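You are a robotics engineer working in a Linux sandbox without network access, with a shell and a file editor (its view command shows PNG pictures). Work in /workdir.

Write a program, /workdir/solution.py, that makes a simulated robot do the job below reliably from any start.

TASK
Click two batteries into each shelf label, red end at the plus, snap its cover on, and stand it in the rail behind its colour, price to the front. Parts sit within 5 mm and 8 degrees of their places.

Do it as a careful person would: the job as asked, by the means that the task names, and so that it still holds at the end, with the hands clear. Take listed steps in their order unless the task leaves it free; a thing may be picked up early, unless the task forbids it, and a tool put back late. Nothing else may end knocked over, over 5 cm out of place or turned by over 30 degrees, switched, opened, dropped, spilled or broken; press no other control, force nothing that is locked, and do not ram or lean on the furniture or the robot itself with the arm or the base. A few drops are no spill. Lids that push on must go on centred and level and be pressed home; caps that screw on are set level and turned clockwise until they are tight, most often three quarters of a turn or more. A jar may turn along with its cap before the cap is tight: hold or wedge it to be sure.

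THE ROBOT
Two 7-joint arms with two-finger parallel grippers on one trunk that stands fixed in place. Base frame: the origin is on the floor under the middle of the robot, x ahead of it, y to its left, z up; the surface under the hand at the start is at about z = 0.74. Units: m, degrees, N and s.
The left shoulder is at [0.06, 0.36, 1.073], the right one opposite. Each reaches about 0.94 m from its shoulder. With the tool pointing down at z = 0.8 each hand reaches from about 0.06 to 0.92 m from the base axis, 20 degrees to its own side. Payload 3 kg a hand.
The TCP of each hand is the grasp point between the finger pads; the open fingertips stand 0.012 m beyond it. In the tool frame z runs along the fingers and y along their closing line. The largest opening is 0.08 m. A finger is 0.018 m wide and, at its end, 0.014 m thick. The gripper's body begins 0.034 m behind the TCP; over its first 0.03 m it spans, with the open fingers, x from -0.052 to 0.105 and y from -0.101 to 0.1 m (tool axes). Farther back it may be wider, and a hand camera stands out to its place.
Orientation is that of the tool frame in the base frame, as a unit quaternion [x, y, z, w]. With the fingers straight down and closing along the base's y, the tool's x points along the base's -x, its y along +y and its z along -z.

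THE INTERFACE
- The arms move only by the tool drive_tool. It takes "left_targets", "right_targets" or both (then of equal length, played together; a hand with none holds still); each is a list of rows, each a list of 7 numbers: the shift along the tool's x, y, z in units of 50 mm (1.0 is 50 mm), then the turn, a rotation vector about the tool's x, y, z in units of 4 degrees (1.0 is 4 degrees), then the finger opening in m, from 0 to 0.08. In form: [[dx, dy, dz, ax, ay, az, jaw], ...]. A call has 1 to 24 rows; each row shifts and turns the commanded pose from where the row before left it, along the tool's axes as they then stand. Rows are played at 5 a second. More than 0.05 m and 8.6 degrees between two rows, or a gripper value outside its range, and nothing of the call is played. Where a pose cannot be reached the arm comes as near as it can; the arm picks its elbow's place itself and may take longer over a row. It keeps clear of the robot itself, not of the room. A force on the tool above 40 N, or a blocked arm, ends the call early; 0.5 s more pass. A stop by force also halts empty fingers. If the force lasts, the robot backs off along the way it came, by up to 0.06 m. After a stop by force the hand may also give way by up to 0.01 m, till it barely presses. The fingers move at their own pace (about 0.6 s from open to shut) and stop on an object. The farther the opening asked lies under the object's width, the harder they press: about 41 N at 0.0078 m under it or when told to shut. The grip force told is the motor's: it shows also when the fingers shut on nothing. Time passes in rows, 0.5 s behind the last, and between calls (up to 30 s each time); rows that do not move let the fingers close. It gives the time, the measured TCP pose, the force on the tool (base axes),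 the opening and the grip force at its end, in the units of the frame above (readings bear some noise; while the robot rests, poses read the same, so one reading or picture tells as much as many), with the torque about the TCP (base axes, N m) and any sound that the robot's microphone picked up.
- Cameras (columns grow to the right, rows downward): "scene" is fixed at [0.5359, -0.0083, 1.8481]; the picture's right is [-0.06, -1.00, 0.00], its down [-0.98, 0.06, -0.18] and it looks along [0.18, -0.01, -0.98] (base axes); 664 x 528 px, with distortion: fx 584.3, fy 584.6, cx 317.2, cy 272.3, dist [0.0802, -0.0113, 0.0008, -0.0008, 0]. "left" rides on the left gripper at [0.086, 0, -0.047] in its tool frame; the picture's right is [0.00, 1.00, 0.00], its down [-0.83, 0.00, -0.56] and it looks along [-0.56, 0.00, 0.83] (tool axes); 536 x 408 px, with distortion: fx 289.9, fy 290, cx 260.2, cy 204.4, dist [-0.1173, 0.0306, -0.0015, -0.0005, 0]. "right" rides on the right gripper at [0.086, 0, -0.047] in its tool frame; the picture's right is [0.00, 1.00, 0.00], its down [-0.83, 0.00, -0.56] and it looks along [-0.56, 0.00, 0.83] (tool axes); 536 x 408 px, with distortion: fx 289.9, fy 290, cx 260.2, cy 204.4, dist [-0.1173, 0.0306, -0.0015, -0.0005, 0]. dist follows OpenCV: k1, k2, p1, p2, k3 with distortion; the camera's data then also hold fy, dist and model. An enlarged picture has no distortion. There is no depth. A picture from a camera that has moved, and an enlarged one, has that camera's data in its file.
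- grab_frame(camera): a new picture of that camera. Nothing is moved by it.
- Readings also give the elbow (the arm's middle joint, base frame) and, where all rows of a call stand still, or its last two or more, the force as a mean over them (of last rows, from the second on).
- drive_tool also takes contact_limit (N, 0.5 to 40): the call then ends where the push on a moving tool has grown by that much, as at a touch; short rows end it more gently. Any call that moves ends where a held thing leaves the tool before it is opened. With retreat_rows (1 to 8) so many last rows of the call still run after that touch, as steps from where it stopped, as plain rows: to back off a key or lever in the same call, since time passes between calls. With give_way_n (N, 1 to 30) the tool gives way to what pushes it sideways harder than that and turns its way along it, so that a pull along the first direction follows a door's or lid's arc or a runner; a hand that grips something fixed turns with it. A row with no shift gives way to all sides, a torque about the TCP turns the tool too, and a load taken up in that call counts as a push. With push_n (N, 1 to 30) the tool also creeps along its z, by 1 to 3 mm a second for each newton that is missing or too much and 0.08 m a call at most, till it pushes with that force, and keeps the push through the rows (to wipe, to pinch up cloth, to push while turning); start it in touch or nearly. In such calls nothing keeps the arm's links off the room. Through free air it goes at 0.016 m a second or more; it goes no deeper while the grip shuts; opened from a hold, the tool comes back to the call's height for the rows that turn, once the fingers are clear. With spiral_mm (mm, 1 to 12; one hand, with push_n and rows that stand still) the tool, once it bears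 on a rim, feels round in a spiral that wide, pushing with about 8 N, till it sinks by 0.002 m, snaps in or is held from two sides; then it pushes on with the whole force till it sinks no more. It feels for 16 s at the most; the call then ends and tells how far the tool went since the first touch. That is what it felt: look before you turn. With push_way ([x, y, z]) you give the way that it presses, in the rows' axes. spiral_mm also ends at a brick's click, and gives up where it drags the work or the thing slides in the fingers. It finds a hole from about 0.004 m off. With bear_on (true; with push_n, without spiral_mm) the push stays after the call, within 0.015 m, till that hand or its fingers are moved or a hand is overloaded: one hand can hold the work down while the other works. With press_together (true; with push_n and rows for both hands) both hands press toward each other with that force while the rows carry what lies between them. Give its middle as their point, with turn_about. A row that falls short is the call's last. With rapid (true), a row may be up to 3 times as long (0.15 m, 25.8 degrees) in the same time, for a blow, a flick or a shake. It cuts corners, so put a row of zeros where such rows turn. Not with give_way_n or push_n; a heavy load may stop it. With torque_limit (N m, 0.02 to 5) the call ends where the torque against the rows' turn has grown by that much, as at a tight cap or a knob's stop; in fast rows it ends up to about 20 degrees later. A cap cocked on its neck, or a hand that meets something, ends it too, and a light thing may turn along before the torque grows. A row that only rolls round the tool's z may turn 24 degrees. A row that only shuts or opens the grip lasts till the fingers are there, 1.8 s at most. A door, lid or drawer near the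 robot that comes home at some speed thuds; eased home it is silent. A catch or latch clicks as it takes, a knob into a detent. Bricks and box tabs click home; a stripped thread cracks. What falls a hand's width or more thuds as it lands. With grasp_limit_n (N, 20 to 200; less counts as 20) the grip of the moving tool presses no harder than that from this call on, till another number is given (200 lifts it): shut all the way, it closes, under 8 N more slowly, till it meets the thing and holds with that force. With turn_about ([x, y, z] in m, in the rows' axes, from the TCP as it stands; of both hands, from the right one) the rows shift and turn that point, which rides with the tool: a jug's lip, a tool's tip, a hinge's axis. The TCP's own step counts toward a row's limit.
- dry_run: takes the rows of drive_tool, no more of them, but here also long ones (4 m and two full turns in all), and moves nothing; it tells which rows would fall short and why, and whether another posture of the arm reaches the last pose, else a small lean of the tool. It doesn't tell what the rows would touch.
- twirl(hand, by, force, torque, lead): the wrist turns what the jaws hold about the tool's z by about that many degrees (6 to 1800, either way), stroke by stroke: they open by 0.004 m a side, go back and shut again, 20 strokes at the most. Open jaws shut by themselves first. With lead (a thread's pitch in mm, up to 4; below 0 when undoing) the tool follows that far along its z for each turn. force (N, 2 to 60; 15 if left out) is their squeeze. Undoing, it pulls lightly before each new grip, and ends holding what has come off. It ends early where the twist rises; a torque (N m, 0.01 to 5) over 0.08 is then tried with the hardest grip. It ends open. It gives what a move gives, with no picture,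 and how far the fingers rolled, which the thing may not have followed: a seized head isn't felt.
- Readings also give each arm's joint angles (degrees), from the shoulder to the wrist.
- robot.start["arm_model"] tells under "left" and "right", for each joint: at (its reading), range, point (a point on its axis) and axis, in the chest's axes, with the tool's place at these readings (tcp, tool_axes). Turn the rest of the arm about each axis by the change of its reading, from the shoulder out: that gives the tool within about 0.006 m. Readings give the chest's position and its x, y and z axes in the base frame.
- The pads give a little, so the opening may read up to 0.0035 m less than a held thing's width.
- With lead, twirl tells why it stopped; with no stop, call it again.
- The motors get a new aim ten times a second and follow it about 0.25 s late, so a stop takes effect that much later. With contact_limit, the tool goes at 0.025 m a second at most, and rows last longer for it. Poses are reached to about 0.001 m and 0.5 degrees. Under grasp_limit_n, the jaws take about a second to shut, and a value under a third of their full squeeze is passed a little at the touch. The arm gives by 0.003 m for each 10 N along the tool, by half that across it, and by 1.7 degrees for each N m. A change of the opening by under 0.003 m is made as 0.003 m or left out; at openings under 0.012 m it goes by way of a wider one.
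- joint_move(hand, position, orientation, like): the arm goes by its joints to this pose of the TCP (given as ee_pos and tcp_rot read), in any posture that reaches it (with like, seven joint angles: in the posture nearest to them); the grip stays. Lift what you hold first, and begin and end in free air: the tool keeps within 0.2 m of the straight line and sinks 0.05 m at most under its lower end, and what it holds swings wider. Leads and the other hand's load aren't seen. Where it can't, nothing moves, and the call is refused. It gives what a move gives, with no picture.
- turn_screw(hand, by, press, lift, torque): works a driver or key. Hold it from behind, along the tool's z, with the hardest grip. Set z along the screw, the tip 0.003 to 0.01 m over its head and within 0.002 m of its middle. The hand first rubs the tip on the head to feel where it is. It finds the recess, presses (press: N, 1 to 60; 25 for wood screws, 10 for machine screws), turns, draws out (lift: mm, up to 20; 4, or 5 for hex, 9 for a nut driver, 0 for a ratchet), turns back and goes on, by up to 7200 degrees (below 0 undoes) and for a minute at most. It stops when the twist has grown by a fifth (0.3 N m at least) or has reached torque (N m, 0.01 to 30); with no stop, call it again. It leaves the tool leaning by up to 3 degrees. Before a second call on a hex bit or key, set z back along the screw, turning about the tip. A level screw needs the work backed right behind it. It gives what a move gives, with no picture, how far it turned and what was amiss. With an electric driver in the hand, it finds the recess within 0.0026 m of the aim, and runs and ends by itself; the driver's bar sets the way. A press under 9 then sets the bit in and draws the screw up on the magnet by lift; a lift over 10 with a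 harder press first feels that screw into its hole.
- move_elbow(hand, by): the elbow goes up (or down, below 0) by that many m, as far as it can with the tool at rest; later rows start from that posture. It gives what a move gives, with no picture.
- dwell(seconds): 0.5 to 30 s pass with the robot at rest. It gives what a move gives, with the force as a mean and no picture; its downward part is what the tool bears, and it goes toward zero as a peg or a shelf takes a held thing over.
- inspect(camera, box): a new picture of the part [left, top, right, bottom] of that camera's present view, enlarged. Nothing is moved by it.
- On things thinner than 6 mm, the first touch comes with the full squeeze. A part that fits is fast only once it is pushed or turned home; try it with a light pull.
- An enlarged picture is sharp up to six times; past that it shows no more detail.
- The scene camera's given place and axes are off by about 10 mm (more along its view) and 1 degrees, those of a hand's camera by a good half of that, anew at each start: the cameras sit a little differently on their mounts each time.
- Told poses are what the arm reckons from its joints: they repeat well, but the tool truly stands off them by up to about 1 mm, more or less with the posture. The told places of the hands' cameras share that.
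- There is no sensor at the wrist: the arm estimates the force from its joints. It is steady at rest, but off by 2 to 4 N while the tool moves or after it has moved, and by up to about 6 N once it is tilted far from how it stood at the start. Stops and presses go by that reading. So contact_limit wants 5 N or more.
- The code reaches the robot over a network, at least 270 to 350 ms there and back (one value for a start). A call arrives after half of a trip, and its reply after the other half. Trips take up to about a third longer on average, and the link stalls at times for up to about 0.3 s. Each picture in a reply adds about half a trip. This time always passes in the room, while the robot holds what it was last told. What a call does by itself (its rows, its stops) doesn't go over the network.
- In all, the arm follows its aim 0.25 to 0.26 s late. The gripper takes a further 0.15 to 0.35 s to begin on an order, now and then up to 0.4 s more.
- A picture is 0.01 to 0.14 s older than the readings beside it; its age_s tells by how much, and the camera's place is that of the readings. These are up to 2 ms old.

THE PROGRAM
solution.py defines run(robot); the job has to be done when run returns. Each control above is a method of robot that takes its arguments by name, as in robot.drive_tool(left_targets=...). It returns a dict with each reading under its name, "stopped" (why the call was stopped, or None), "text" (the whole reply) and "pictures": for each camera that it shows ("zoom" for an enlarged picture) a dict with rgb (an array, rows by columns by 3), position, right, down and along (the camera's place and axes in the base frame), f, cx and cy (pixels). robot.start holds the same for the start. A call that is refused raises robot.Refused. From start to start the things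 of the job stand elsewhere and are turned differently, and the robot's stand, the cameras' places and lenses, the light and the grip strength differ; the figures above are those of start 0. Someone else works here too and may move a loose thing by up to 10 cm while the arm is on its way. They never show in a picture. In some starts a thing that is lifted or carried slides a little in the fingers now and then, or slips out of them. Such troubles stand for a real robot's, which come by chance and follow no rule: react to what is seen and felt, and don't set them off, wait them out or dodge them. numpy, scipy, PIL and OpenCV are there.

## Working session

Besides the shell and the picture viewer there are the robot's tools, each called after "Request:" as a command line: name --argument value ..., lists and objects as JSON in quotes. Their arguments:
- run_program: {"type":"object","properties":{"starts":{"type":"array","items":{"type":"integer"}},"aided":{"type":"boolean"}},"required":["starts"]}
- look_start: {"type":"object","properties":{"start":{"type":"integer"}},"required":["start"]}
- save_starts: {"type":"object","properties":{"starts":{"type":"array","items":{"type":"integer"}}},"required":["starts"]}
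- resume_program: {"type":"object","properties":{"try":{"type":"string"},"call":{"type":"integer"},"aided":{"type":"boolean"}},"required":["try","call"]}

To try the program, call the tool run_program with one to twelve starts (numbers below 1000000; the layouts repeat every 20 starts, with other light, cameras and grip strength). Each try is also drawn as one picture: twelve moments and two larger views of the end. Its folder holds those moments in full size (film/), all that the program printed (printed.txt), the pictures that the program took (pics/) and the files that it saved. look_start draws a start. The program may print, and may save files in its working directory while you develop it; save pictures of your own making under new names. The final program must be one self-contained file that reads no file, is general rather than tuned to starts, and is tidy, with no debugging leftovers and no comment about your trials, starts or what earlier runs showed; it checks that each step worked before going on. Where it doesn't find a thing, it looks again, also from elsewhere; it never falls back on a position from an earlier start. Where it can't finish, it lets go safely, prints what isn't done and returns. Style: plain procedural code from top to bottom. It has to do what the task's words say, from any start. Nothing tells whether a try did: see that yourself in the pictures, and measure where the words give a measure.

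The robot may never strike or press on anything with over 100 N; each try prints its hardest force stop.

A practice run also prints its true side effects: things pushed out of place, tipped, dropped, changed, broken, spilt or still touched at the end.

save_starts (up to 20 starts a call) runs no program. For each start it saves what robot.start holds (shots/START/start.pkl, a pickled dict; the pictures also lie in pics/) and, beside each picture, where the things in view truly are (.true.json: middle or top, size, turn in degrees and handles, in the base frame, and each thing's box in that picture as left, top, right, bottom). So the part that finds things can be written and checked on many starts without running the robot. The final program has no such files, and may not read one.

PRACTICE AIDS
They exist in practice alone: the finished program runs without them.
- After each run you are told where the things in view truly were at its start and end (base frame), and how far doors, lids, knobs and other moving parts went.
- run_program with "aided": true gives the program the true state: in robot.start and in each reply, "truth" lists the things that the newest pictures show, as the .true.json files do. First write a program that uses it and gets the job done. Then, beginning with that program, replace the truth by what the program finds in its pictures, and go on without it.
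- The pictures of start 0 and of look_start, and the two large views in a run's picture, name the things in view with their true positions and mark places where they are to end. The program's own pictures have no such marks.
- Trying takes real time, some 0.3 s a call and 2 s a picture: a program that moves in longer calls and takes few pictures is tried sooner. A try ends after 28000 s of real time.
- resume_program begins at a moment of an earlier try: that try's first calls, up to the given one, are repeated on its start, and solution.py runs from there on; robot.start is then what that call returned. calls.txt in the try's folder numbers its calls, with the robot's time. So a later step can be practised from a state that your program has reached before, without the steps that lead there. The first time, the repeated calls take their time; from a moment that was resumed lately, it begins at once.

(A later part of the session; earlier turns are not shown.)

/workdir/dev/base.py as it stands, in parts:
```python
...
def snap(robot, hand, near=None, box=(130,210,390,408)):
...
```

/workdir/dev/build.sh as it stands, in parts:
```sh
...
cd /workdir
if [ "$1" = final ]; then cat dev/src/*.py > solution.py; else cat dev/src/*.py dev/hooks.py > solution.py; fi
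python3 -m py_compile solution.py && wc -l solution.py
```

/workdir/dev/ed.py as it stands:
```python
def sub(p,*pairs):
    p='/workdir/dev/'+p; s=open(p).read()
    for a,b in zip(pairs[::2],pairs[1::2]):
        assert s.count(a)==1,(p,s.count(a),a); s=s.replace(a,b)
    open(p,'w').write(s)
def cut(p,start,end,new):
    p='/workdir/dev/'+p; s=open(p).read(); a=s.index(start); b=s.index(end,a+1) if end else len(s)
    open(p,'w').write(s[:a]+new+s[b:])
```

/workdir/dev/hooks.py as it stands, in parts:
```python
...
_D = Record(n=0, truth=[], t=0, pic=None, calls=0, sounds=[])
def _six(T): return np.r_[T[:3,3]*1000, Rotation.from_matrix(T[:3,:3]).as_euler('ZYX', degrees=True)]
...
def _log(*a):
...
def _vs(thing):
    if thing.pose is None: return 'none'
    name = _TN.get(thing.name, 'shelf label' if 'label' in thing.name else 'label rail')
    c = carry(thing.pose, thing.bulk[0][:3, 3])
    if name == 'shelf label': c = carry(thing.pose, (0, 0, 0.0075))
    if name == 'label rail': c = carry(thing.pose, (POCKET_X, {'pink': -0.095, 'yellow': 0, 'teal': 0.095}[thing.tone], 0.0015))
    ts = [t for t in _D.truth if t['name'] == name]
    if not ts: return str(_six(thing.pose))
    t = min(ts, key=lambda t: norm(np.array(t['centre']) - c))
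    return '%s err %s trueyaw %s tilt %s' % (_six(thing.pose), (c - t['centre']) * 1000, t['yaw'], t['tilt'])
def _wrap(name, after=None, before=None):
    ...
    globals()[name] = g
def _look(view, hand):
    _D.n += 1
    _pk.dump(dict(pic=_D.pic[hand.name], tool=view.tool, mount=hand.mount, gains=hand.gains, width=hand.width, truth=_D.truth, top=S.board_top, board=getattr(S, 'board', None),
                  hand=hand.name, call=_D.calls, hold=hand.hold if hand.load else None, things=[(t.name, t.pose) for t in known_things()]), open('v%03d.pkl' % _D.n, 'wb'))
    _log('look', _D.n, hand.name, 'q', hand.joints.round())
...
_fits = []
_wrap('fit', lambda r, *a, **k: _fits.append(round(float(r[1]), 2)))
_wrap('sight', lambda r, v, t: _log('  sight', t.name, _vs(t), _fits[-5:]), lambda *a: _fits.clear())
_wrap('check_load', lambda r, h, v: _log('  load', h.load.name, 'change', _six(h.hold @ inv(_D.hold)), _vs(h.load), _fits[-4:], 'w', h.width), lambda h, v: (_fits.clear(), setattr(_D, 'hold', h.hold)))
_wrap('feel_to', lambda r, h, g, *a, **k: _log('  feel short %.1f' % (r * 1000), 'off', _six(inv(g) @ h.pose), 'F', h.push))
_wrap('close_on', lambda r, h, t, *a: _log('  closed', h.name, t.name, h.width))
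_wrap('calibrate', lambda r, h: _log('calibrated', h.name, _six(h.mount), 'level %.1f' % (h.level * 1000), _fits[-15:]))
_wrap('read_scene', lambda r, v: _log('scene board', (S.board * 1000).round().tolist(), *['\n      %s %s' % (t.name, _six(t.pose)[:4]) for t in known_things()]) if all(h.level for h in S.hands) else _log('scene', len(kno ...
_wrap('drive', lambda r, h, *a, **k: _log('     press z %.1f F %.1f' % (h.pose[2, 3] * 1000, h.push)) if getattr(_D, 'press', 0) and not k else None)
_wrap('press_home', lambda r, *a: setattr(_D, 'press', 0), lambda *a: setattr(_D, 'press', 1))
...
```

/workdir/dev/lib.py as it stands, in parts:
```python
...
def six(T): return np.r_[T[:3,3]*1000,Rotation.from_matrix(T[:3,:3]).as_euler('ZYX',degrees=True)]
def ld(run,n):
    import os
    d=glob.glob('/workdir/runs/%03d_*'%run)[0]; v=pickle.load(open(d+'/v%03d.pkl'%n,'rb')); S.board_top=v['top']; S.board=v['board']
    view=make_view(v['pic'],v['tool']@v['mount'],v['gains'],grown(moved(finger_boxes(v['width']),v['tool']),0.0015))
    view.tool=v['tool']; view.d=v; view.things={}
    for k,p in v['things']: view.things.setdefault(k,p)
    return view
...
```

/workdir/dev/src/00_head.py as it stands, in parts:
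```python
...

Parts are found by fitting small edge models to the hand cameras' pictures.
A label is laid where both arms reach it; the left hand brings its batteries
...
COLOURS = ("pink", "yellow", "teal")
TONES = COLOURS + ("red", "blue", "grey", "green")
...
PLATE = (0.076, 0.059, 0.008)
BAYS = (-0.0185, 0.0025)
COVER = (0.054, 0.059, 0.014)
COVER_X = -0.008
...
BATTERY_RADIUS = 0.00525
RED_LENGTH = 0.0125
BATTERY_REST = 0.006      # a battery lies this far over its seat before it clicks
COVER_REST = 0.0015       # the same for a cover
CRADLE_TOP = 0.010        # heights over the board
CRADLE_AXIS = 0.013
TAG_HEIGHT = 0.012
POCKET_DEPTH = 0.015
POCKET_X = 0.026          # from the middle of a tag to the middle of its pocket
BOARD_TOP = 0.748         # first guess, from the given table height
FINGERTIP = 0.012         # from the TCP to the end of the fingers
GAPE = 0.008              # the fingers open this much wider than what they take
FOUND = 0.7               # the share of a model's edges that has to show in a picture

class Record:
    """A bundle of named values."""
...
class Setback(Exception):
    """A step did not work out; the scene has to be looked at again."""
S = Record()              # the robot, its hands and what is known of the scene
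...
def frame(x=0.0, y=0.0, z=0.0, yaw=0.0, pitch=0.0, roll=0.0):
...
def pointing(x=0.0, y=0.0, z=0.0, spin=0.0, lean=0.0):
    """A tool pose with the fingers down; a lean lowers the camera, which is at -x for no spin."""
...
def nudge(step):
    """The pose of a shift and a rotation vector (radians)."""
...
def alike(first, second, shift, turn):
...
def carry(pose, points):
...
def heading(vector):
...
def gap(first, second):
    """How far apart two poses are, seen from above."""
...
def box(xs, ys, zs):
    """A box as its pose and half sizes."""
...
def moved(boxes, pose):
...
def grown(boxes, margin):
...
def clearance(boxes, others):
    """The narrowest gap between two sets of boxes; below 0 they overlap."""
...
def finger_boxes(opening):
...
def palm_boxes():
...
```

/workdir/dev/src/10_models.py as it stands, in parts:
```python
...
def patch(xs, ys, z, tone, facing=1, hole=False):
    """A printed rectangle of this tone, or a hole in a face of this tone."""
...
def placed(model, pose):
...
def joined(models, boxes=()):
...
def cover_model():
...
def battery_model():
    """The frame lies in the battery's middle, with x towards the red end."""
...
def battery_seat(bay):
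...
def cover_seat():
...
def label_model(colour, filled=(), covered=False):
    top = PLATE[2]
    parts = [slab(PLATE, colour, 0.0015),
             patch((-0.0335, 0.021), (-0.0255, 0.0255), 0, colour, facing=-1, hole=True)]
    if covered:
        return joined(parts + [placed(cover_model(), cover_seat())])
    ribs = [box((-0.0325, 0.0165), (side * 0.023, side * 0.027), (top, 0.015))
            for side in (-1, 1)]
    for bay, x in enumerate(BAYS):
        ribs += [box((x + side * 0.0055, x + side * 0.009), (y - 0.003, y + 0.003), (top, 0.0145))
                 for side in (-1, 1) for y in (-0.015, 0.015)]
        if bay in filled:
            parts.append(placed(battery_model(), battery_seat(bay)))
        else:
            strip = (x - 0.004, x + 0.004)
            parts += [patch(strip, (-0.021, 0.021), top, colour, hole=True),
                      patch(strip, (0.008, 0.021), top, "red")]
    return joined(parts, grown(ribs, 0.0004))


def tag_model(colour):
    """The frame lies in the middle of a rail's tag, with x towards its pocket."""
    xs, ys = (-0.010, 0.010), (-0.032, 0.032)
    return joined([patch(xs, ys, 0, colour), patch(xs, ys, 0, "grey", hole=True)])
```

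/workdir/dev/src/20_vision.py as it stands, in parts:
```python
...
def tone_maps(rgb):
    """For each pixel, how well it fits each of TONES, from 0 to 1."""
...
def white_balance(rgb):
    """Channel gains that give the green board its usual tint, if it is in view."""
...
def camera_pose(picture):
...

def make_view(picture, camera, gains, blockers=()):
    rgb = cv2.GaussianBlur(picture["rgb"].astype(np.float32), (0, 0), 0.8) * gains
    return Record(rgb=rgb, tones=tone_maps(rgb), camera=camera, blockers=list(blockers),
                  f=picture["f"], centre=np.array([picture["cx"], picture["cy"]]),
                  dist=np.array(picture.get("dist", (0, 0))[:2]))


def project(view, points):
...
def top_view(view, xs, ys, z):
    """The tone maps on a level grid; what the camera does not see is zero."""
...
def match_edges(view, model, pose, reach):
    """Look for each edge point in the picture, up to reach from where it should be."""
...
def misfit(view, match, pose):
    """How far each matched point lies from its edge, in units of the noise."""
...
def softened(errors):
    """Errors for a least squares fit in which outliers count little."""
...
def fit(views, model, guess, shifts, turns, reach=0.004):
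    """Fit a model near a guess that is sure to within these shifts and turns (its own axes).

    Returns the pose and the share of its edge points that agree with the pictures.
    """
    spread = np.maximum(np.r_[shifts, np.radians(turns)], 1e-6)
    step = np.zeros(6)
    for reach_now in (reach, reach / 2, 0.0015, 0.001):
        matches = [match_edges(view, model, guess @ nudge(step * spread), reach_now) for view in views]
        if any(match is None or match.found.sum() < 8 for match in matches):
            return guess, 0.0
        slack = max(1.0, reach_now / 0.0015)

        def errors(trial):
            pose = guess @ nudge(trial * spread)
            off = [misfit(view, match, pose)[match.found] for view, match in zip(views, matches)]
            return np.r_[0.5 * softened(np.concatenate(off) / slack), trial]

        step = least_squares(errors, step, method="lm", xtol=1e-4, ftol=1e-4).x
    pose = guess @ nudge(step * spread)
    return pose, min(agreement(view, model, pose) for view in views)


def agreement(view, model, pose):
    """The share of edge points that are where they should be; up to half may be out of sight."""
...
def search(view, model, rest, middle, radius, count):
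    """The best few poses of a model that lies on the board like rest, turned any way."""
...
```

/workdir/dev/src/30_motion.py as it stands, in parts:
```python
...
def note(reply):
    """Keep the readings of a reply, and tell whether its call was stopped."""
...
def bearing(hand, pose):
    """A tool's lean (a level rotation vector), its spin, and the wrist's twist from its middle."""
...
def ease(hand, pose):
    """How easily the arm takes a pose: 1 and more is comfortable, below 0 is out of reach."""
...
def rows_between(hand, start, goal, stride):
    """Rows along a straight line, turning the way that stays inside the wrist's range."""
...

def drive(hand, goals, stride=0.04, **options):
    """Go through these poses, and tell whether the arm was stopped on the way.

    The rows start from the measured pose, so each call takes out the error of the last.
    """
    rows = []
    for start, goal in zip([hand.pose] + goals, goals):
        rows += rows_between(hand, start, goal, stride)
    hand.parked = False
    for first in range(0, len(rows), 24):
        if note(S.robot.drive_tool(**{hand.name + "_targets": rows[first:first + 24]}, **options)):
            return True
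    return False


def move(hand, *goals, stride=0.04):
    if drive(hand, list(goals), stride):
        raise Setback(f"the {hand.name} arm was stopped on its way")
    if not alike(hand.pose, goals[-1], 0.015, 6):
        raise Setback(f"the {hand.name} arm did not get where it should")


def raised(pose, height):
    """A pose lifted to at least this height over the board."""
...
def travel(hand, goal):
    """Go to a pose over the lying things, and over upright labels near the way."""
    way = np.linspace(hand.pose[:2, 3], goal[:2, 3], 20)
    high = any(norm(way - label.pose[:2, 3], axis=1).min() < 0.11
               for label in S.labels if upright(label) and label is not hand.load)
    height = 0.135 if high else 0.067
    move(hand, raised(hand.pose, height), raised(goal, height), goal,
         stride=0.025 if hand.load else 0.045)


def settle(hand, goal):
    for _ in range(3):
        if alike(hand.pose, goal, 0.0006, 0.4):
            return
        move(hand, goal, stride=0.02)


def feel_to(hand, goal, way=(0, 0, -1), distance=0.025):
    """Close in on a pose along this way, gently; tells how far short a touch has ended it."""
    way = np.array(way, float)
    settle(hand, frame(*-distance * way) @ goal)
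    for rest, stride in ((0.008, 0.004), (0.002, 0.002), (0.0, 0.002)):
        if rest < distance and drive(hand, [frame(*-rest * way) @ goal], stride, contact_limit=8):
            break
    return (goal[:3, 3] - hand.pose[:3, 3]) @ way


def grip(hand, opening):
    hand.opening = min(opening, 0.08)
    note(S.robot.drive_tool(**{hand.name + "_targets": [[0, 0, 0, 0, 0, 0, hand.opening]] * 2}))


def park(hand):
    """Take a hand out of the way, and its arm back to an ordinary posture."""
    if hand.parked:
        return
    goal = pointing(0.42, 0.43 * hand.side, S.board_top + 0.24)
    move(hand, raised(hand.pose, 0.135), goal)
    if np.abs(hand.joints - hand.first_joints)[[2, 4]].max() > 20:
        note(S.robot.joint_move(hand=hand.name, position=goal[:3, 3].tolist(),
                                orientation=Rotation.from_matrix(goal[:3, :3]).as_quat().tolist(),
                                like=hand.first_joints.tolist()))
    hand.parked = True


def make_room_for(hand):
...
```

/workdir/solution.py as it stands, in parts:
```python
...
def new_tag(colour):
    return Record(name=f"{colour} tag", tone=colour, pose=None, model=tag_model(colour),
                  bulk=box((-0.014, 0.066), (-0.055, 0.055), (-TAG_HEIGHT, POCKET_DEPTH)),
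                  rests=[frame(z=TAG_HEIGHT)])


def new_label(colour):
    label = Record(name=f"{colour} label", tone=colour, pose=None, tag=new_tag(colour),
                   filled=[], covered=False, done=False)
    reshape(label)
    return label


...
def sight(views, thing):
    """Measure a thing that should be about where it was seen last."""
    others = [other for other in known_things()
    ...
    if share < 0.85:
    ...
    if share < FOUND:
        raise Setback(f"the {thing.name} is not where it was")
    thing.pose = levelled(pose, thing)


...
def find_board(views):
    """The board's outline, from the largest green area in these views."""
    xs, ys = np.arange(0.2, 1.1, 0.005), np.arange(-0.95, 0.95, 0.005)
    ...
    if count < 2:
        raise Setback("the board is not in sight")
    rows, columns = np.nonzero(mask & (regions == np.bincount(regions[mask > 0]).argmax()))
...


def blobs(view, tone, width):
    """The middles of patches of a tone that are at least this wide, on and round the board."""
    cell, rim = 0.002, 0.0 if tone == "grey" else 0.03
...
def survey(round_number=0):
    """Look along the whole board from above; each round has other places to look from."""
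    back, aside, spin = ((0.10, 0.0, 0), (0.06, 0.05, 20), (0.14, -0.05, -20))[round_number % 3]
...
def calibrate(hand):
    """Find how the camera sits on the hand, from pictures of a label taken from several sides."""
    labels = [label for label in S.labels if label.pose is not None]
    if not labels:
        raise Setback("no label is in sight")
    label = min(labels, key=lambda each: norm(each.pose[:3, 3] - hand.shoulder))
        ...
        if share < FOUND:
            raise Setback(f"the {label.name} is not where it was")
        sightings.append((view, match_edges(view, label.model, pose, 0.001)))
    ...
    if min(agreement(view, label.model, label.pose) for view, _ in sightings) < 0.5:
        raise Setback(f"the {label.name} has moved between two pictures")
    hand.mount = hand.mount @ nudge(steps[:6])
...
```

```bash
cd /workdir/dev; python3 - <<'E'
from ed import *
sub('src/00_head.py','COVER = (0.054, 0.059, 0.014)','COVER = (0.0537, 0.0586, 0.014)','TAG_HEIGHT = 0.012','TAG_HEIGHT = 0.0125','CRADLE_AXIS = 0.013','CRADLE_AXIS = 0.0132','FOUND = 0.7 ','FOUND = 0.65','BATTERY_REST = 0.006 ','BATTERY_REST = 0.0058','''CRADLE_TOP = 0.010        # heights over the board
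CRADLE_AXIS = 0.0132
''','''CRADLE_AXIS = 0.0132      # heights over the board
''')
sub('src/10_models.py','patch((-0.0335, 0.021), (-0.0255, 0.0255)','patch((-0.033, 0.021), (-0.0246, 0.0246)',
'''    return joined([patch(xs, ys, 0, colour), patch(xs, ys, 0, "grey", hole=True)])
''','''    rail = [box((-0.014, 0.066), (-0.055, 0.055), (-TAG_HEIGHT, -0.001)),
            box((POCKET_X - 0.009, POCKET_X + 0.009), (-0.036, 0.036), (-0.001, POCKET_DEPTH))]
    return joined([patch(xs, ys, 0, colour), patch(xs, ys, 0, "grey", hole=True)], rail)
''','for y in (-0.015, 0.015)]','for y in (-0.0155, 0.0155)]')
sub('src/20_vision.py','min(agreement(view, model, pose) for view in views)','np.mean([agreement(view, model, pose) for view in views])',
'''    return Record(rgb=rgb, tones=tone_maps(rgb), camera=camera, blockers=list(blockers),
                  f=picture["f"], centre=np.array([picture["cx"], picture["cy"]]),
                  dist=np.array(picture.get("dist", (0, 0))[:2]))
''','''    return Record(rgb=rgb, tones=tone_maps(rgb), camera=camera, blockers=list(blockers),
                  f=picture["f"], centre=np.array([picture["cx"], picture["cy"]]),
                  dist=np.array(picture.get("dist", (0, 0))[:2]))
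''')
sub('src/30_motion.py','''def drive(hand, goals, stride=0.04, **options):''','''def drive(hand, goals, stride=0.04, rest=False, **options):''',
'''    hand.parked = False
    for first''','''    rows += [[0, 0, 0, 0, 0, 0, hand.opening]] * (2 if rest else 0)
    hand.parked = False
    for first''',
'''def move(hand, *goals, stride=0.04):
    if drive(hand, list(goals), stride):''','''def move(hand, *goals, stride=0.04, rest=False):
    if drive(hand, list(goals), stride, rest):''',
'''    for start, goal in zip([hand.pose] + goals, goals):
        rows += rows_between(hand, start, goal, stride)
''','''    for start, goal in zip([hand.pose] + goals, goals):
        if not alike(start, goal, 1e-6, 1e-3):
            rows += rows_between(hand, start, goal, stride)
''',
'stride=0.025 if hand.load else 0.045)','stride=0.025 if hand.load else 0.045, rest=True)',
'''[[2, 4]].max() > 20:''','''[[2, 4]].max() > 30:''','hand.opening]] * 2}))','hand.opening]]}))')
cut('src/30_motion.py','def settle(','def grip(','''def feel_to(hand, goal, way=(0, 0, -1), distance=0.025):
    """Close in on a pose along this way, gently; tells how far short a touch has ended it."""
    way = np.array(way, float)
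    before = frame(*-distance * way) @ goal
    for _ in range(3):
        if not alike(hand.pose, before, 0.0015, 0.8):
            move(hand, before, stride=0.02)
    for short, stride in ((0.008, 0.005), (0.002, 0.0025), (0.0, 0.0025)):
        if drive(hand, [frame(*-short * way) @ goal], stride, contact_limit=8):
            break
    return (goal[:3, 3] - hand.pose[:3, 3]) @ way


''')
E
cat > src/40_scene.py <<'E'

# --------------------------------------------------------------------- scene
# A thing has a pose, a model, the ways it can lie on the board ("rests") and
# the ways to take it from above ("grasps", each with the width it has there).

def new_battery(pose=None):
    return Record(name="battery", tone="blue", pose=pose, model=battery_model(),
                  rests=[frame(z=CRADLE_AXIS), frame(z=BATTERY_RADIUS)],
                  grasps=[(frame(roll=roll) @ pointing(z=0.0096, spin=spin), 2 * BATTERY_RADIUS)
                          for roll in (0, 8, -8) for spin in (0, 180)])


def new_cover(pose=None):
    return Record(name="cover", tone="grey", pose=pose, model=cover_model(), rests=[frame()],
                  grasps=[(pointing(z=0.016, spin=spin), COVER[1 if spin % 180 == 0 else 0])
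                          for spin in (0, 180, 90, 270)])


def new_label(colour):
    tag = Record(name=f"{colour} tag", tone=colour, pose=None, model=tag_model(colour),
                 rests=[frame(z=TAG_HEIGHT)])
    return Record(name=f"{colour} label", tone=colour, pose=None, model=label_model(colour),
                  rests=[frame()], tag=tag, filled=[], covered=False, done=False,
                  grasps=[(pointing(x, 0, 0.0143, spin), PLATE[1])
                          for x in (0.003, -0.012, 0.018) for spin in (180, 0)])


def standing_pose(label):
    return label.tag.pose @ frame(POCKET_X - PLATE[2] / 2, 0, PLATE[0] / 2 - 0.0005, pitch=90)


def upright(label):
    return label.pose is not None and label.pose[2, 0] < -0.8


def known_things():
    things = S.labels + [label.tag for label in S.labels] + S.batteries + S.covers
    return [thing for thing in things if thing.pose is not None]


def obstacles(*ignored):
    return S.cradles + [each for thing in known_things() if thing not in ignored
                        for each in moved(thing.model.boxes, thing.pose)]


def look(hand, *things):
    """A view from a hand's camera; it is enlarged round the given things, if there are any."""
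    if hand.load:
        hand.load.pose = hand.pose @ hand.hold
    camera = hand.pose @ hand.mount
    if things:
        points = np.vstack([carry(thing.pose, thing.model.edges["point"]) for thing in things])
        pixels = project(Record(**{**vars(hand.whole), "camera": camera}), points)
        size = np.array(hand.whole.rgb.shape[1::-1])
        low = np.clip(pixels.min(axis=0) - 35, 0, size - 100)
        high = np.clip(pixels.max(axis=0) + 35, low + 100, size)
        reply = S.robot.inspect(camera=hand.name, box=[int(each) for each in (*low, *high)])
        picture = reply["pictures"]["zoom"]
    else:
        picture = S.robot.grab_frame(camera=hand.name)["pictures"][hand.name]
    if hand.gains is None:
        hand.gains = white_balance(picture["rgb"])
    view = make_view(picture, camera, hand.gains,
                     grown(moved(finger_boxes(hand.width), hand.pose), 0.0015))
    view.hand, view.tool = hand, hand.pose
    return view


def past(view, boxes):
    """The same view, knowing that these boxes hide what is behind them."""
    return Record(**{**vars(view), "blockers": view.blockers + grown(boxes, 0.001)})


def measure(views, thing, guess):
    """Fit a thing near a guess. It is taken to lie on the board, unless it clearly does not."""
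    tilt = 6 if len(views) > 1 else 1
    pose, share = fit(views, thing.model, guess, (0.01, 0.01, 0.006),
                      (0 if thing.name == "battery" else tilt, tilt, 8))
    best = pose, share, share
    for rest in thing.rests:
        eye, level = views[-1].camera[:3, 3], S.board_top + rest[2, 3]
        spot = eye + (pose[:3, 3] - eye) * (eye[2] - level) / (eye[2] - pose[2, 3])
        lying = frame(*spot[:2], S.board_top, heading(pose[:3, 0])) @ rest
        if alike(pose, lying, 0.003 if len(views) > 1 else 0.012, 10):
            lying, lying_share = fit(views, thing.model, lying, (0.005, 0.005, 0), (0, 0, 5), 0.002)
            best = max(best, (lying, lying_share, lying_share + 0.15), key=lambda each: each[2])
    return best[:2]


def locate(views, thing, middle, radius):
    """The best pose of a thing that lies near middle, turned any way, and its agreement."""
    fits = [measure(views, thing, pose) for rest in thing.rests
            for pose in search(views[-1], thing.model, rest, middle, radius, 2)]
    return max(fits, key=lambda found: found[1], default=(None, 0.0))


def sight(views, thing):
    """Measure a thing that should be about where it was seen last."""
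    near = [each for other in known_things() if other is not thing and gap(other.pose, thing.pose) < 0.1
            for each in moved(other.model.boxes, other.pose)]
    views = [past(view, near) for view in views]
    pose, share = measure(views, thing, thing.pose)
    if share < 0.8:
        pose, share = max((pose, share), locate(views, thing, thing.pose[:3, 3], 0.03),
                          key=lambda found: found[1])
    if share < FOUND:
        raise Setback(f"the {thing.name} is not where it was")
    thing.pose = pose


def find_board(views):
    """The board's outline, from the largest green area in these views."""
    xs, ys = np.arange(0.2, 1.1, 0.005), np.arange(-0.95, 0.95, 0.005)
    green = np.max([top_view(view, xs, ys, S.board_top)[..., TONES.index("green")]
                    for view in views], axis=0)
    mask = cv2.morphologyEx((green > 0.6).astype(np.uint8), cv2.MORPH_OPEN, np.ones((3, 3)))
    count, regions = cv2.connectedComponents(cv2.dilate(mask, np.ones((21, 21))))
    if count < 2:
        raise Setback("the board is not in sight")
    rows, columns = np.nonzero(mask & (regions == np.bincount(regions[mask > 0]).argmax()))
    S.board = np.array([np.percentile(xs[rows], (0.3, 99.7)), np.percentile(ys[columns], (0.2, 99.8))])


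def blobs(view, tone, width):
    """The middles of patches of a tone that are at least this wide, on and round the board."""
    cell, rim, own = 0.002, 0.0 if tone == "grey" else 0.03, view.camera[1, 3]
    xs = np.arange(S.board[0, 0] - rim, S.board[0, 1] + rim, cell)
    ys = np.arange(own - 0.22, own + 0.22, cell)
    mask = top_view(view, xs, ys, S.board_top + 0.01)[..., TONES.index(tone)] > 0.5
    mask &= (ys > S.board[1, 0] - rim) & (ys < S.board[1, 1] + rim)
    mask = cv2.morphologyEx(np.pad(mask, 4).astype(np.uint8), cv2.MORPH_CLOSE, np.ones((3, 3)))
    depth = cv2.GaussianBlur(cv2.distanceTransform(mask, cv2.DIST_L2, 3), (0, 0), 1.0)[4:-4, 4:-4].copy()
    middles = []
    while depth.max() * cell > width / 2 and len(middles) < 12:
        row, column = np.unravel_index(depth.argmax(), depth.shape)
        middles.append(np.array([xs[row], ys[column]]))
        cv2.circle(depth, (int(column), int(row)), int((0.02 + width) / cell), 0, -1)
    return [middle for middle in middles if abs(middle[1] - own) < 0.15]


def detect(views, thing, width, radius, taken=()):
    """The poses at which such a thing shows, away from the taken boxes; the surest comes first."""
    found = []
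    for view in views:
        for middle in blobs(view, thing.tone, width):
            spot = [(frame(*middle, S.board_top + 0.01), np.full(3, 0.004))]
            if not (taken and clearance(spot, taken) < 0) and not any(
                    share > 0.85 and norm(pose[:2, 3] - middle) < radius for pose, share in found):
                found.append(locate([view], thing, middle, radius))
    poses = []
    for pose, share in sorted(found, key=lambda each: -each[1]):
        if share > FOUND and all(gap(pose, other) > width + 0.005 for other in poses):
            poses.append(pose)
    return poses


def read_rail(views):
    """Find the tags; the labels that stand behind them go with them."""
    for label in S.labels:
        for pose in detect(views, label.tag, 0.008, 0.03)[:1]:
            label.tag.pose = pose @ frame(yaw=0 if pose[0, 0] > 0 else 180)
        if label.done:
            label.pose = standing_pose(label)


def read_scene(views):
    """Find the rail, the labels and the loose parts in the views of a survey."""
    for view in views:
        view.camera = view.tool @ view.hand.mount
    read_rail(views)
    for label in S.labels:
        if not label.done and label is not S.right.load:
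            label.pose = next(iter(detect(views, label, 0.008, 0.04)), None)
    S.batteries, S.covers = [], []
    bare = [label for label in S.labels if not label.covered]
    S.covers = [new_cover(pose) for pose in detect(views, new_cover(), 0.03, 0.025, obstacles(*bare))]
    seated = [label.pose @ battery_seat(bay) for label in bare if label.pose is not None
              for bay in label.filled]
    S.batteries = [new_battery(pose) for pose in detect(views, new_battery(), 0.004, 0.02)
                   if all(gap(pose, seat) > 0.008 for seat in seated)]


def survey(round_number):
    """Look along the whole board from above; each round has other places to look from."""
    back, aside, spin = ((0.10, 0.0, 0), (0.06, 0.04, 15), (0.13, -0.04, -15))[round_number % 3]
    x, y = S.board.mean(axis=1)
    views = []
    for hand, offset in ((S.left, 0.33), (S.left, 0.11), (S.right, -0.11), (S.right, -0.33)):
        make_room_for(hand)
        hand.opening = 0.08
        travel(hand, pointing(x - back, y + offset + aside, S.board_top + 0.2, spin))
        views.append(look(hand))
    return views


def calibrate(hand):
    """Find how the camera sits on the hand, from pictures of a label taken from several sides."""
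    labels = [label for label in S.labels if label.pose is not None]
    if not labels:
        raise Setback("no label is in sight")
    label = min(labels, key=lambda each: norm(each.pose[:3, 3] - hand.shoulder))
    way = label.pose[:3, 3] - hand.shoulder
    outward = frame(*label.pose[:3, 3], yaw=heading(way),
                    pitch=np.interp(norm(way[:2]), (0.5, 0.78), (14, -16)))
    make_room_for(hand)
    sightings = []
    for spin, lean, distance in ((0, 0, 0.17), (0, -18, 0.085), (0, 18, 0.09), (80, 0, 0.07), (-80, 0, 0.07)):
        travel(hand, outward @ frame(pitch=-lean) @ pointing(z=distance, spin=spin))
        view = look(hand, label)
        guesses = search(view, label.model, frame(), label.pose[:3, 3], 0.03, 2)
        pose, share = max((fit([view], label.model, guess, (0.01,) * 3, (2, 2, 8)) for guess in guesses),
                          key=lambda found: found[1], default=(None, 0.0))
        if share < FOUND:
            raise Setback(f"the {label.name} is not where it was")
        sightings.append((view, match_edges(view, label.model, pose, 0.001)))

    def errors(steps):
        off = [steps[:3] / 0.02, steps[3:6] / 0.05]
        for view, match in sightings:
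            view.camera = view.tool @ hand.mount @ nudge(steps[:6])
            off.append(softened(misfit(view, match, pose @ nudge(steps[6:]))[match.found]))
        return np.concatenate(off)

    steps = least_squares(errors, np.zeros(12), x_scale=0.001).x
    errors(steps)
    label.pose = pose @ nudge(steps[6:])
    if min(agreement(view, label.model, label.pose) for view, _ in sightings) < 0.45:
        raise Setback(f"the {label.name} has moved between two pictures")
    hand.mount = hand.mount @ nudge(steps[:6])
    hand.level = label.pose[2, 3]
    S.board_top = np.mean([each.level for each in S.hands if each.level])

E
cat > src/50_steps.py <<'E'

# ------------------------------------------------------------------ handling

def fit_for(hand, pose, opening, others):
    """How well a hand can work at a pose, by reach and room; below 0 it cannot."""
    room = clearance(moved(finger_boxes(opening) + palm_boxes(), pose), others)
    return min(1.0, ease(hand, pose), room / 0.003)


def best_way(things, seats, hands, grasps=None):
    """The hand and grasp that best take one of these things to one of these seats."""
    best = Record(score=-np.inf, margin=-np.inf)
    for thing in things:
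        others = obstacles(thing)
        for hand in hands:
            for order, (grasp, width) in enumerate(grasps or thing.grasps):
                goal = thing.pose @ grasp
                taking = fit_for(hand, goal, width + GAPE, others)
                for seat in seats if taking > best.score else ():
                    margin = min(taking, fit_for(hand, seat @ grasp, width + RELEASE, others))
                    spins = [bearing(hand, pose)[1] for pose in (hand.pose, goal, seat @ grasp)]
                    effort = (gap(thing.pose, seat) + norm(goal[:3, 3] - hand.shoulder)
                              + np.abs(np.diff(spins)).sum() / 3000
                              + 40 * (2 + goal[2, 2] + (seat @ grasp)[2, 2]) / 3 + order / 200)
                    if margin - effort > best.score:
                        best = Record(score=margin - effort, margin=margin, hand=hand, thing=thing,
                                      grasp=grasp, width=width, seat=seat)
    return best


def viewpoint(goal, aside=0.0):
    """From here the camera sees what lies at a goal, also past what the hand holds."""
    return frame(z=0.055) @ goal @ frame(-0.025, aside)


def examine(hand, thing, goal):
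    """Measure a thing from two sides."""
    hand.opening = 0.08
    views = []
    for aside in (0.045 * np.sign((hand.shoulder - goal[:3, 3]) @ goal[:3, 1]), 0.0):
        travel(hand, viewpoint(goal, aside))
        views.append(look(hand, thing))
    sight(views, thing)


def pick_up(things, seats, hands, grasps=None):
    """Take the thing that is best brought to one of the seats; returns the way chosen."""
    way = best_way(things, seats, hands, grasps)
    for _ in range(3):
        if way.margin < 0:
            raise Setback(f"no hand can take the {things[0].name}")
        hand, thing, goal = way.hand, way.thing, way.thing.pose @ way.grasp
        make_room_for(hand)
        examine(hand, thing, goal)
        way = best_way([thing], seats, hands, grasps)
        if way.margin >= 0 and way.hand is hand and alike(goal, thing.pose @ way.grasp, 0.02, 20):
            break
    else:
        raise Setback(f"the {thing.name} does not stay in one place")
    take(hand, thing, way.grasp, way.width, (0, 0, -1))
    move(hand, frame(z=0.02) @ hand.pose, stride=0.008)
    return way


def take(hand, thing, grasp, width, way):
    hand.opening = width + GAPE
    if feel_to(hand, thing.pose @ grasp, way) > 0.002:
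        raise Setback(f"the fingers met something on the way to the {thing.name}")
    grip(hand, 0.0)
    if not width - 0.004 < hand.width < width + 0.002:
        grip(hand, width + GAPE)
        raise Setback(f"the fingers did not close on the {thing.name}")
    hand.load, hand.hold, hand.span, hand.origin = thing, inv(grasp), width, thing.pose


def check_load(hand, view):
    """Measure how the held thing sits between the fingers."""
    thing = hand.load
    if hand.width < hand.span - 0.005:
        raise Setback(f"the {thing.name} has slipped out")
    pose, share = fit([view], placed(thing.model, hand.hold), view.tool,
                      (0.003, 0.0003, 0.001), (0.3, 3, 0.3))
    if share < 0.5:
        raise Setback(f"the {thing.name} does not sit in the fingers as it should")
    hand.hold = inv(view.tool) @ pose @ hand.hold
    thing.pose = view.tool @ hand.hold


def let_go(hand):
    hand.load.pose = hand.pose @ hand.hold
    hand.load = None
    grip(hand, hand.span + RELEASE)


def set_down(hand, seat):
    """Lower the held thing to just over its seat, and let it go there."""
    thing, goal = hand.load, frame(z=0.0008) @ seat @ inv(hand.hold)
    if ease(hand, goal) < 0 or feel_to(hand, goal) > 0.003:
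        raise Setback(f"the {thing.name} cannot be set down")
    let_go(hand)
    thing.pose = seat
    move(hand, frame(z=0.016) @ hand.pose, stride=0.006)


def press_home(hand, home, way_in):
    """Press with shut fingers towards their pose at home, harder each time, until there is a snap."""
    hand.opening = 0.0
    move(hand, frame(z=way_in + 0.003) @ home, rest=True)
    unloaded = hand.push
    drive(hand, [frame(z=-0.004) @ home], 0.0012)
    for _ in range(6):
        if S.snapped or hand.push - unloaded > 28:
            break
        drive(hand, [frame(z=hand.pose[2, 3] - home[2, 3] - 0.0022) @ home], 0.0012)
    drive(hand, [frame(z=0.02) @ hand.pose], 0.008)


def recover():
    """Lift the hands, and put back what they still hold."""
    for hand in S.hands:
        if hand.load and hand.width < hand.span - 0.005:
            hand.load = None
        if not hand.parked:
            drive(hand, [raised(hand.pose, 0.067)], 0.015)
        if hand.load and hand.origin is not None:
            travel(hand, viewpoint(hand.origin @ inv(hand.hold)))
            feel_to(hand, frame(z=0.001) @ hand.origin @ inv(hand.hold))
            let_go(hand)
            drive(hand, [raised(hand.pose, 0.067)], 0.015)


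# ------------------------------------------------------------------- the job

def comfort(place, others):
    """How well a label at this place suits the work on it; below 0 it does not."""
    zone = [box((-0.060, 0.045), (-0.052, 0.052), (0.002, 0.045)),
            box((-0.125, 0.110), (-0.108, 0.108), (0.045, 0.1))]
    margins = [clearance(moved(zone, place), others) / 0.01,
               min(*(place[:2, 3] - S.board[:, 0]), *(S.board[:, 1] - place[:2, 3])) / 0.03 - 1.7,
               ease(S.right, place @ pointing(z=0.02))]
    margins += [ease(S.left, place @ pointing(z=0.02, spin=spin)) for spin in (90, 180, 270)]
    return min(margins)


def clear_place_for(label):
    """The best way to lay a label where both hands can work on it."""
    others = obstacles(label)
    places = [frame(x, y, S.board_top, yaw)
              for x in np.arange(S.board[0, 0] + 0.06, S.board[0].mean(), 0.02)
              for y in np.arange(S.board[1].mean() - 0.16, S.board[1].mean() + 0.22, 0.02)
              for yaw in (90, 60, 120)]
    comforts = [comfort(place, others) for place in places]
    merits = [min(each, 1.5) - gap(place, label.pose) - abs(heading(place[:3, 0]) - 90) / 100
              for each, place in zip(comforts, places)]
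    for index in np.argsort(merits)[::-1][:60]:
        way = best_way([label], [places[index]], S.hands)
        if way.margin > 0.3 and comforts[index] > 0.2:
            return way
    return None


def choose_label():
    """The label to work on next, laid out for the work if need be."""
    labels = [label for label in S.labels if not label.done and label.pose is not None]
    labels.sort(key=lambda label: (-len(label.filled) - label.covered, -label.pose[1, 3]))
    for label in labels:
        if comfort(label.pose, obstacles(label)) >= 0:
            return label
        way = clear_place_for(label)
        if way:
            way = pick_up([label], [way.seat], S.hands)
            travel(way.hand, viewpoint(way.seat @ way.grasp))
            check_load(way.hand, look(way.hand, label))
            set_down(way.hand, way.seat)
            return label
    raise Setback("no label can be laid out")


def add_part(label, parts, seats, top, way_in):
    """Lay one of the loose parts over a seat of the label, and press it home."""
    if not parts:
        raise Setback("a part is not in sight")
    S.snapped = False
    way = pick_up(parts, [label.pose @ frame(z=way_in) @ seat for seat in seats], S.hands)
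    hand, part, seat = way.hand, way.thing, inv(label.pose) @ way.seat
    travel(hand, viewpoint(way.seat @ way.grasp))
    view = look(hand, part, label)
    check_load(hand, view)
    sight([view], label)
    set_down(hand, label.pose @ seat)
    home = pointing(*part.pose[:2, 3], label.pose[2, 3] + top + FINGERTIP, bearing(hand, hand.pose)[1])
    press_home(hand, home, way_in)
    if not S.snapped:
        raise Setback(f"the {part.name} did not snap in")
    parts.remove(part)
    return hand, home


def add_battery(label):
    bay = min({0, 1} - set(label.filled))
    seats = [battery_seat(bay) @ frame(roll=roll) for roll in (0, 8, -8)]
    hand, home = add_part(label, S.batteries, seats, PLATE[2] + 2 * BATTERY_RADIUS, BATTERY_REST)
    label.filled.append(bay)
    check_label(hand, label, home)


def add_cover(label):
    seats = [cover_seat() @ frame(yaw=yaw) for yaw in (0, 180)]
    hand, home = add_part(label, S.covers, seats, PLATE[2] + COVER[2], COVER_REST)
    label.covered = True
    check_label(hand, label, home)


def check_label(hand, label, home):
    label.model = label_model(label.tone, label.filled, label.covered)
    hand.opening = 0.08
    travel(hand, viewpoint(home))
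    sight([look(hand, label)], label)


def head_grasp(label):
    """How the right hand holds a label for the rail; it leans more the farther it has to reach."""
    distance = norm(standing_pose(label)[:2, 3] - S.right.shoulder[:2])
    lean = np.interp(distance, (0.72, 0.77, 0.81, 0.87), (12, 15, 22, 33))
    return frame(-0.029, 0, 0.006, pitch=-90) @ pointing(lean=lean)


def hand_over(label):
    """The left hand lifts the label and tips it, and the right hand takes it by its head."""
    left, right = S.hands
    meeting = frame(min(label.pose[0, 3], label.tag.pose[0, 3] - 0.13), label.pose[1, 3],
                    S.board_top + 0.12, yaw=90, pitch=55)
    pick_up([label], [label.pose], [left], label.grasps[:1])
    travel(left, meeting @ inv(left.hold))
    label.pose, grasp = left.pose @ left.hold, head_grasp(label)
    right.opening = 0.08
    travel(right, meeting @ grasp @ frame(z=-0.06))
    view = past(look(right, label), moved(finger_boxes(left.width), left.pose))
    label.pose, share = fit([view], label.model, label.pose, (0.005,) * 3, (3, 5, 3), 0.006)
    if share < FOUND:
        raise Setback(f"the {label.name} is not in the left hand as it should be")
    take(right, label, grasp, PLATE[1], (label.pose @ grasp)[:3, 2])
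    left.load, right.origin = None, None
    grip(left, PLATE[1] + 2 * GAPE)
    move(left, left.pose @ frame(z=-0.08), stride=0.02)
    park(left)


def stand_in_rail(label):
    """Find the rail again from well in front of it, then lower the label into its pocket."""
    hand = S.right
    move(hand, frame(*-0.07 * label.tag.pose[:2, 0], 0.09) @ standing_pose(label) @ inv(hand.hold),
         stride=0.025, rest=True)
    view = look(hand)
    read_rail([past(view, moved(label.model.boxes, label.pose))])
    goal = standing_pose(label) @ inv(hand.hold)
    move(hand, frame(*-0.04 * label.tag.pose[:2, 0], 0.04) @ goal, frame(z=0.028) @ goal,
         stride=0.02, rest=True)
    view = look(hand, label, label.tag)
    check_load(hand, view)
    sight([view], label.tag)
    if feel_to(hand, frame(z=0.001) @ standing_pose(label) @ inv(hand.hold), distance=0.02) > 0.003:
        raise Setback(f"the {label.name} does not go into its pocket")
    let_go(hand)
    move(hand, hand.pose @ frame(z=-0.025), stride=0.008)
    hand.opening = 0.08
    move(hand, hand.pose @ frame(z=-0.025), rest=True)
    view = look(hand, label, label.tag)
    sight([view], label.tag)
    label.pose, share = fit([past(view, moved(label.tag.model.boxes, label.tag.pose))], label.model,
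                            standing_pose(label), (0.003,) * 3, (2, 4, 2))
    if share < FOUND or not alike(label.pose, standing_pose(label), 0.0045, 7):
        raise Setback(f"the {label.name} does not stand as it should")
    label.done = True


def begin(robot):
    S.robot, S.snapped, S.board_top = robot, False, BOARD_TOP
    S.left, S.right = S.hands = [
        Record(name=name, side=side, shoulder=np.array([0.06, 0.36 * side, 1.073]), opening=0.08,
               load=None, parked=False, level=None, gains=None)
        for name, side in (("left", 1), ("right", -1))]
    S.labels = [new_label(colour) for colour in COLOURS]
    S.batteries, S.covers, S.cradles = [], [], []
    note(robot.start)
    views = {name: make_view(picture, camera_pose(picture), white_balance(picture["rgb"]))
             for name, picture in robot.start["pictures"].items()}
    for hand in S.hands:
        hand.first_joints, hand.whole = hand.joints, views[hand.name]
        hand.mount = inv(hand.pose) @ hand.whole.camera
    find_board(views.values())


def run(robot):
    begin(robot)
    for setbacks in range(4):
        try:
            recover()
            if S.right.load:
                stand_in_rail(S.right.load)
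            views = survey(setbacks)
            find_board(views)
            read_scene(views)
            for hand in (S.right, S.left):
                if hand.level is None:
                    calibrate(hand)
                    read_scene(views)
                    S.cradles = [each for battery in S.batteries for each in moved(
                        [box((-0.012, 0.012), (-0.009, 0.009), (-CRADLE_AXIS, -0.006))], battery.pose)]
            while not all(label.done for label in S.labels):
                label = choose_label()
                while len(label.filled) < 2:
                    add_battery(label)
                if not label.covered:
                    add_cover(label)
                hand_over(label)
                stand_in_rail(label)
            break
        except Setback as setback:
            print(f"Looking again: {setback}.")
    for hand in S.hands:
        park(hand)
    for label in S.labels:
        if not label.done:
            print(f"Not done: the {label.name}.")
E
python3 - <<'E'
from ed import *
sub('src/00_head.py','FOUND = 0.65','RELEASE = 0.005           # and this much to let it go\nFOUND = 0.65')
sub('hooks.py',"    c = carry(thing.pose, thing.bulk[0][:3, 3])\n","    c = carry(thing.pose, (0, 0, 0.007 if thing.name == 'cover' else 0))\n",
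"0.0015))","0.001))","def _look(view, hand):","def _look(view, hand, *a):","pic=_D.pic[hand.name]","pic=list(_D.pic.values())[0]","_wrap('close_on'","_wrap('take'",
"_wrap('fit', lambda r, *a, **k: _fits.append(round(float(r[1]), 2)))","_wrap('fit', lambda r, *a, **k: _fits.append(round(float(r[1]), 2)))\n_wrap('pick_up', lambda r, *a: _log('  way', r.hand.name, 'margin %.2f' % r.margin, 'grasp', _six(r.grasp), 'seat', _six(r.seat)))",
"if getattr(_D, 'press', 0) and not k else None","if getattr(_D, 'press', 0) else None")
E
./build.sh
cat > t10.py <<'E'
exec(open('lib.py').read())
class R: pass
r=R(); r.start=pickle.load(open('/workdir/shots/13/start.pkl','rb')); begin(r)
views=[]
for n in (1,2,3,4):
    v=ld(11,n); v.hand=S.left if n<3 else S.right; views.append(v)
S.right.mount=np.load('mount13.npy'); S.left.mount=frame(.0822,.004,-.0484,89.62,.37,-34.81); S.board_top=0.748
t=time.time(); find_board(views); read_scene(views); print(time.time()-t)
for k in known_things(): print(k.name,six(k.pose))
l=S.labels[1]; t=time.time(); w=clear_place_for(l); print(time.time()-t,w.hand.name,w.margin,six(w.seat)); l.pose=w.seat
for bay in (0,1):
    t=time.time(); w=best_way(S.batteries,[l.pose@frame(z=BATTERY_REST)@battery_seat(bay)@frame(roll=roll) for roll in (0,8,-8)],S.hands); print(time.time()-t,w.hand.name,w.margin,six(w.thing.pose),six(w.grasp),six(w.seat))
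    l.filled.append(bay); l.model=label_model(l.tone,l.filled); S.batteries.remove(w.thing)
w=best_way(S.covers,[l.pose@frame(z=COVER_REST)@cover_seat()@frame(yaw=y) for y in (0,180)],S.hands); print(w.hand.name,w.margin,six(w.thing.pose),six(w.grasp),six(w.seat))
E
python3 t10.py
```

```text
1216 solution.py
7.056733131408691
pink label [ 536.52 -209.67  748.      0.4     0.     -0.  ]
yellow label [536.37   9.86 748.     0.15  -0.    -0.  ]
teal label [536.1  -99.24 748.     0.3    0.     0.  ]
pink tag [654.54  -4.7  760.5    0.45  -0.    -0.  ]
yellow tag [ 653.26 -100.89  760.5    -0.03   -0.     -0.  ]
teal tag [ 651.84 -193.79  760.5    -0.1     0.      0.  ]
battery [584.03 259.44 761.2   89.94   0.     0.  ]
battery [506.13 260.69 753.25 -89.38  -0.    -0.  ]
battery [665.7 261.  761.2 -90.3   0.   -0. ]
battery [665.39 158.66 761.2   90.36  -0.     0.  ]
battery [584.27 159.71 761.2  -90.62   0.     0.  ]
battery [506.22 154.56 753.25  89.95   0.    -0.  ]
cover [ 570.16 -469.09  743.74   96.32   -0.18   -1.25]
cover [ 672.72 -359.12  748.      0.46   -0.     -0.  ]
cover [ 492.48 -359.71  748.      0.12   -0.      0.  ]
0.16399717330932617 right 1.0 [530.   17.5 748.   90.    0.    0. ]
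0.1052098274230957 left 1.0 [506.22 154.56 753.25  89.95   0.    -0.  ] [  0.    0.    9.6  -0.    0.  180. ] [530.    -1.   767.05 180.     0.     0.  ]
0.10899591445922852 left 1.0 [584.27 159.71 761.2  -90.62   0.     0.  ] [  0.    -1.34   9.51 180.     0.   172.  ] [530.    20.   767.05 180.     0.     8.  ]
right 1.0 [ 492.48 -359.71  748.      0.12   -0.      0.  ] [  0.   0.  16. 180.   0. 180.] [530.    9.5 757.5  90.    0.    0. ]
```

```bash
cd /workdir; ls; ls dev dev/src; ls -d runs/* | tail -5; wc -l dev/src/*; cat dev/build.sh
```

```text
__pycache__
dev
m1.png
m2.png
pics
runs
shots
solution.py
start0
tab.py
dev:
base.py
build.sh
c13.npy
col.py
ed.py
g1.py
g2.py
g3.py
g4.py
geo.py
hooks.py
kin.py
last.sh
lib.py
mont.py
mount13.npy
src
t1.py
t10.py
t2.py
t3.py
t4.py
t5.py
t6.py
t7.py
t8.py
t9.py

dev/src:
00_head.py
10_models.py
20_vision.py
30_motion.py
40_scene.py
50_steps.py
runs/006_start13
runs/007_start13
runs/008_start13
runs/010_start13
runs/011_start13
  163 dev/src/00_head.py
  119 dev/src/10_models.py
  192 dev/src/20_vision.py
  114 dev/src/30_motion.py
  232 dev/src/40_scene.py
  325 dev/src/50_steps.py
 1145 total
#!/bin/sh
cd /workdir
if [ "$1" = final ]; then cat dev/src/*.py > solution.py; else cat dev/src/*.py dev/hooks.py > solution.py; fi
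python3 -m py_compile solution.py && wc -l solution.py
```

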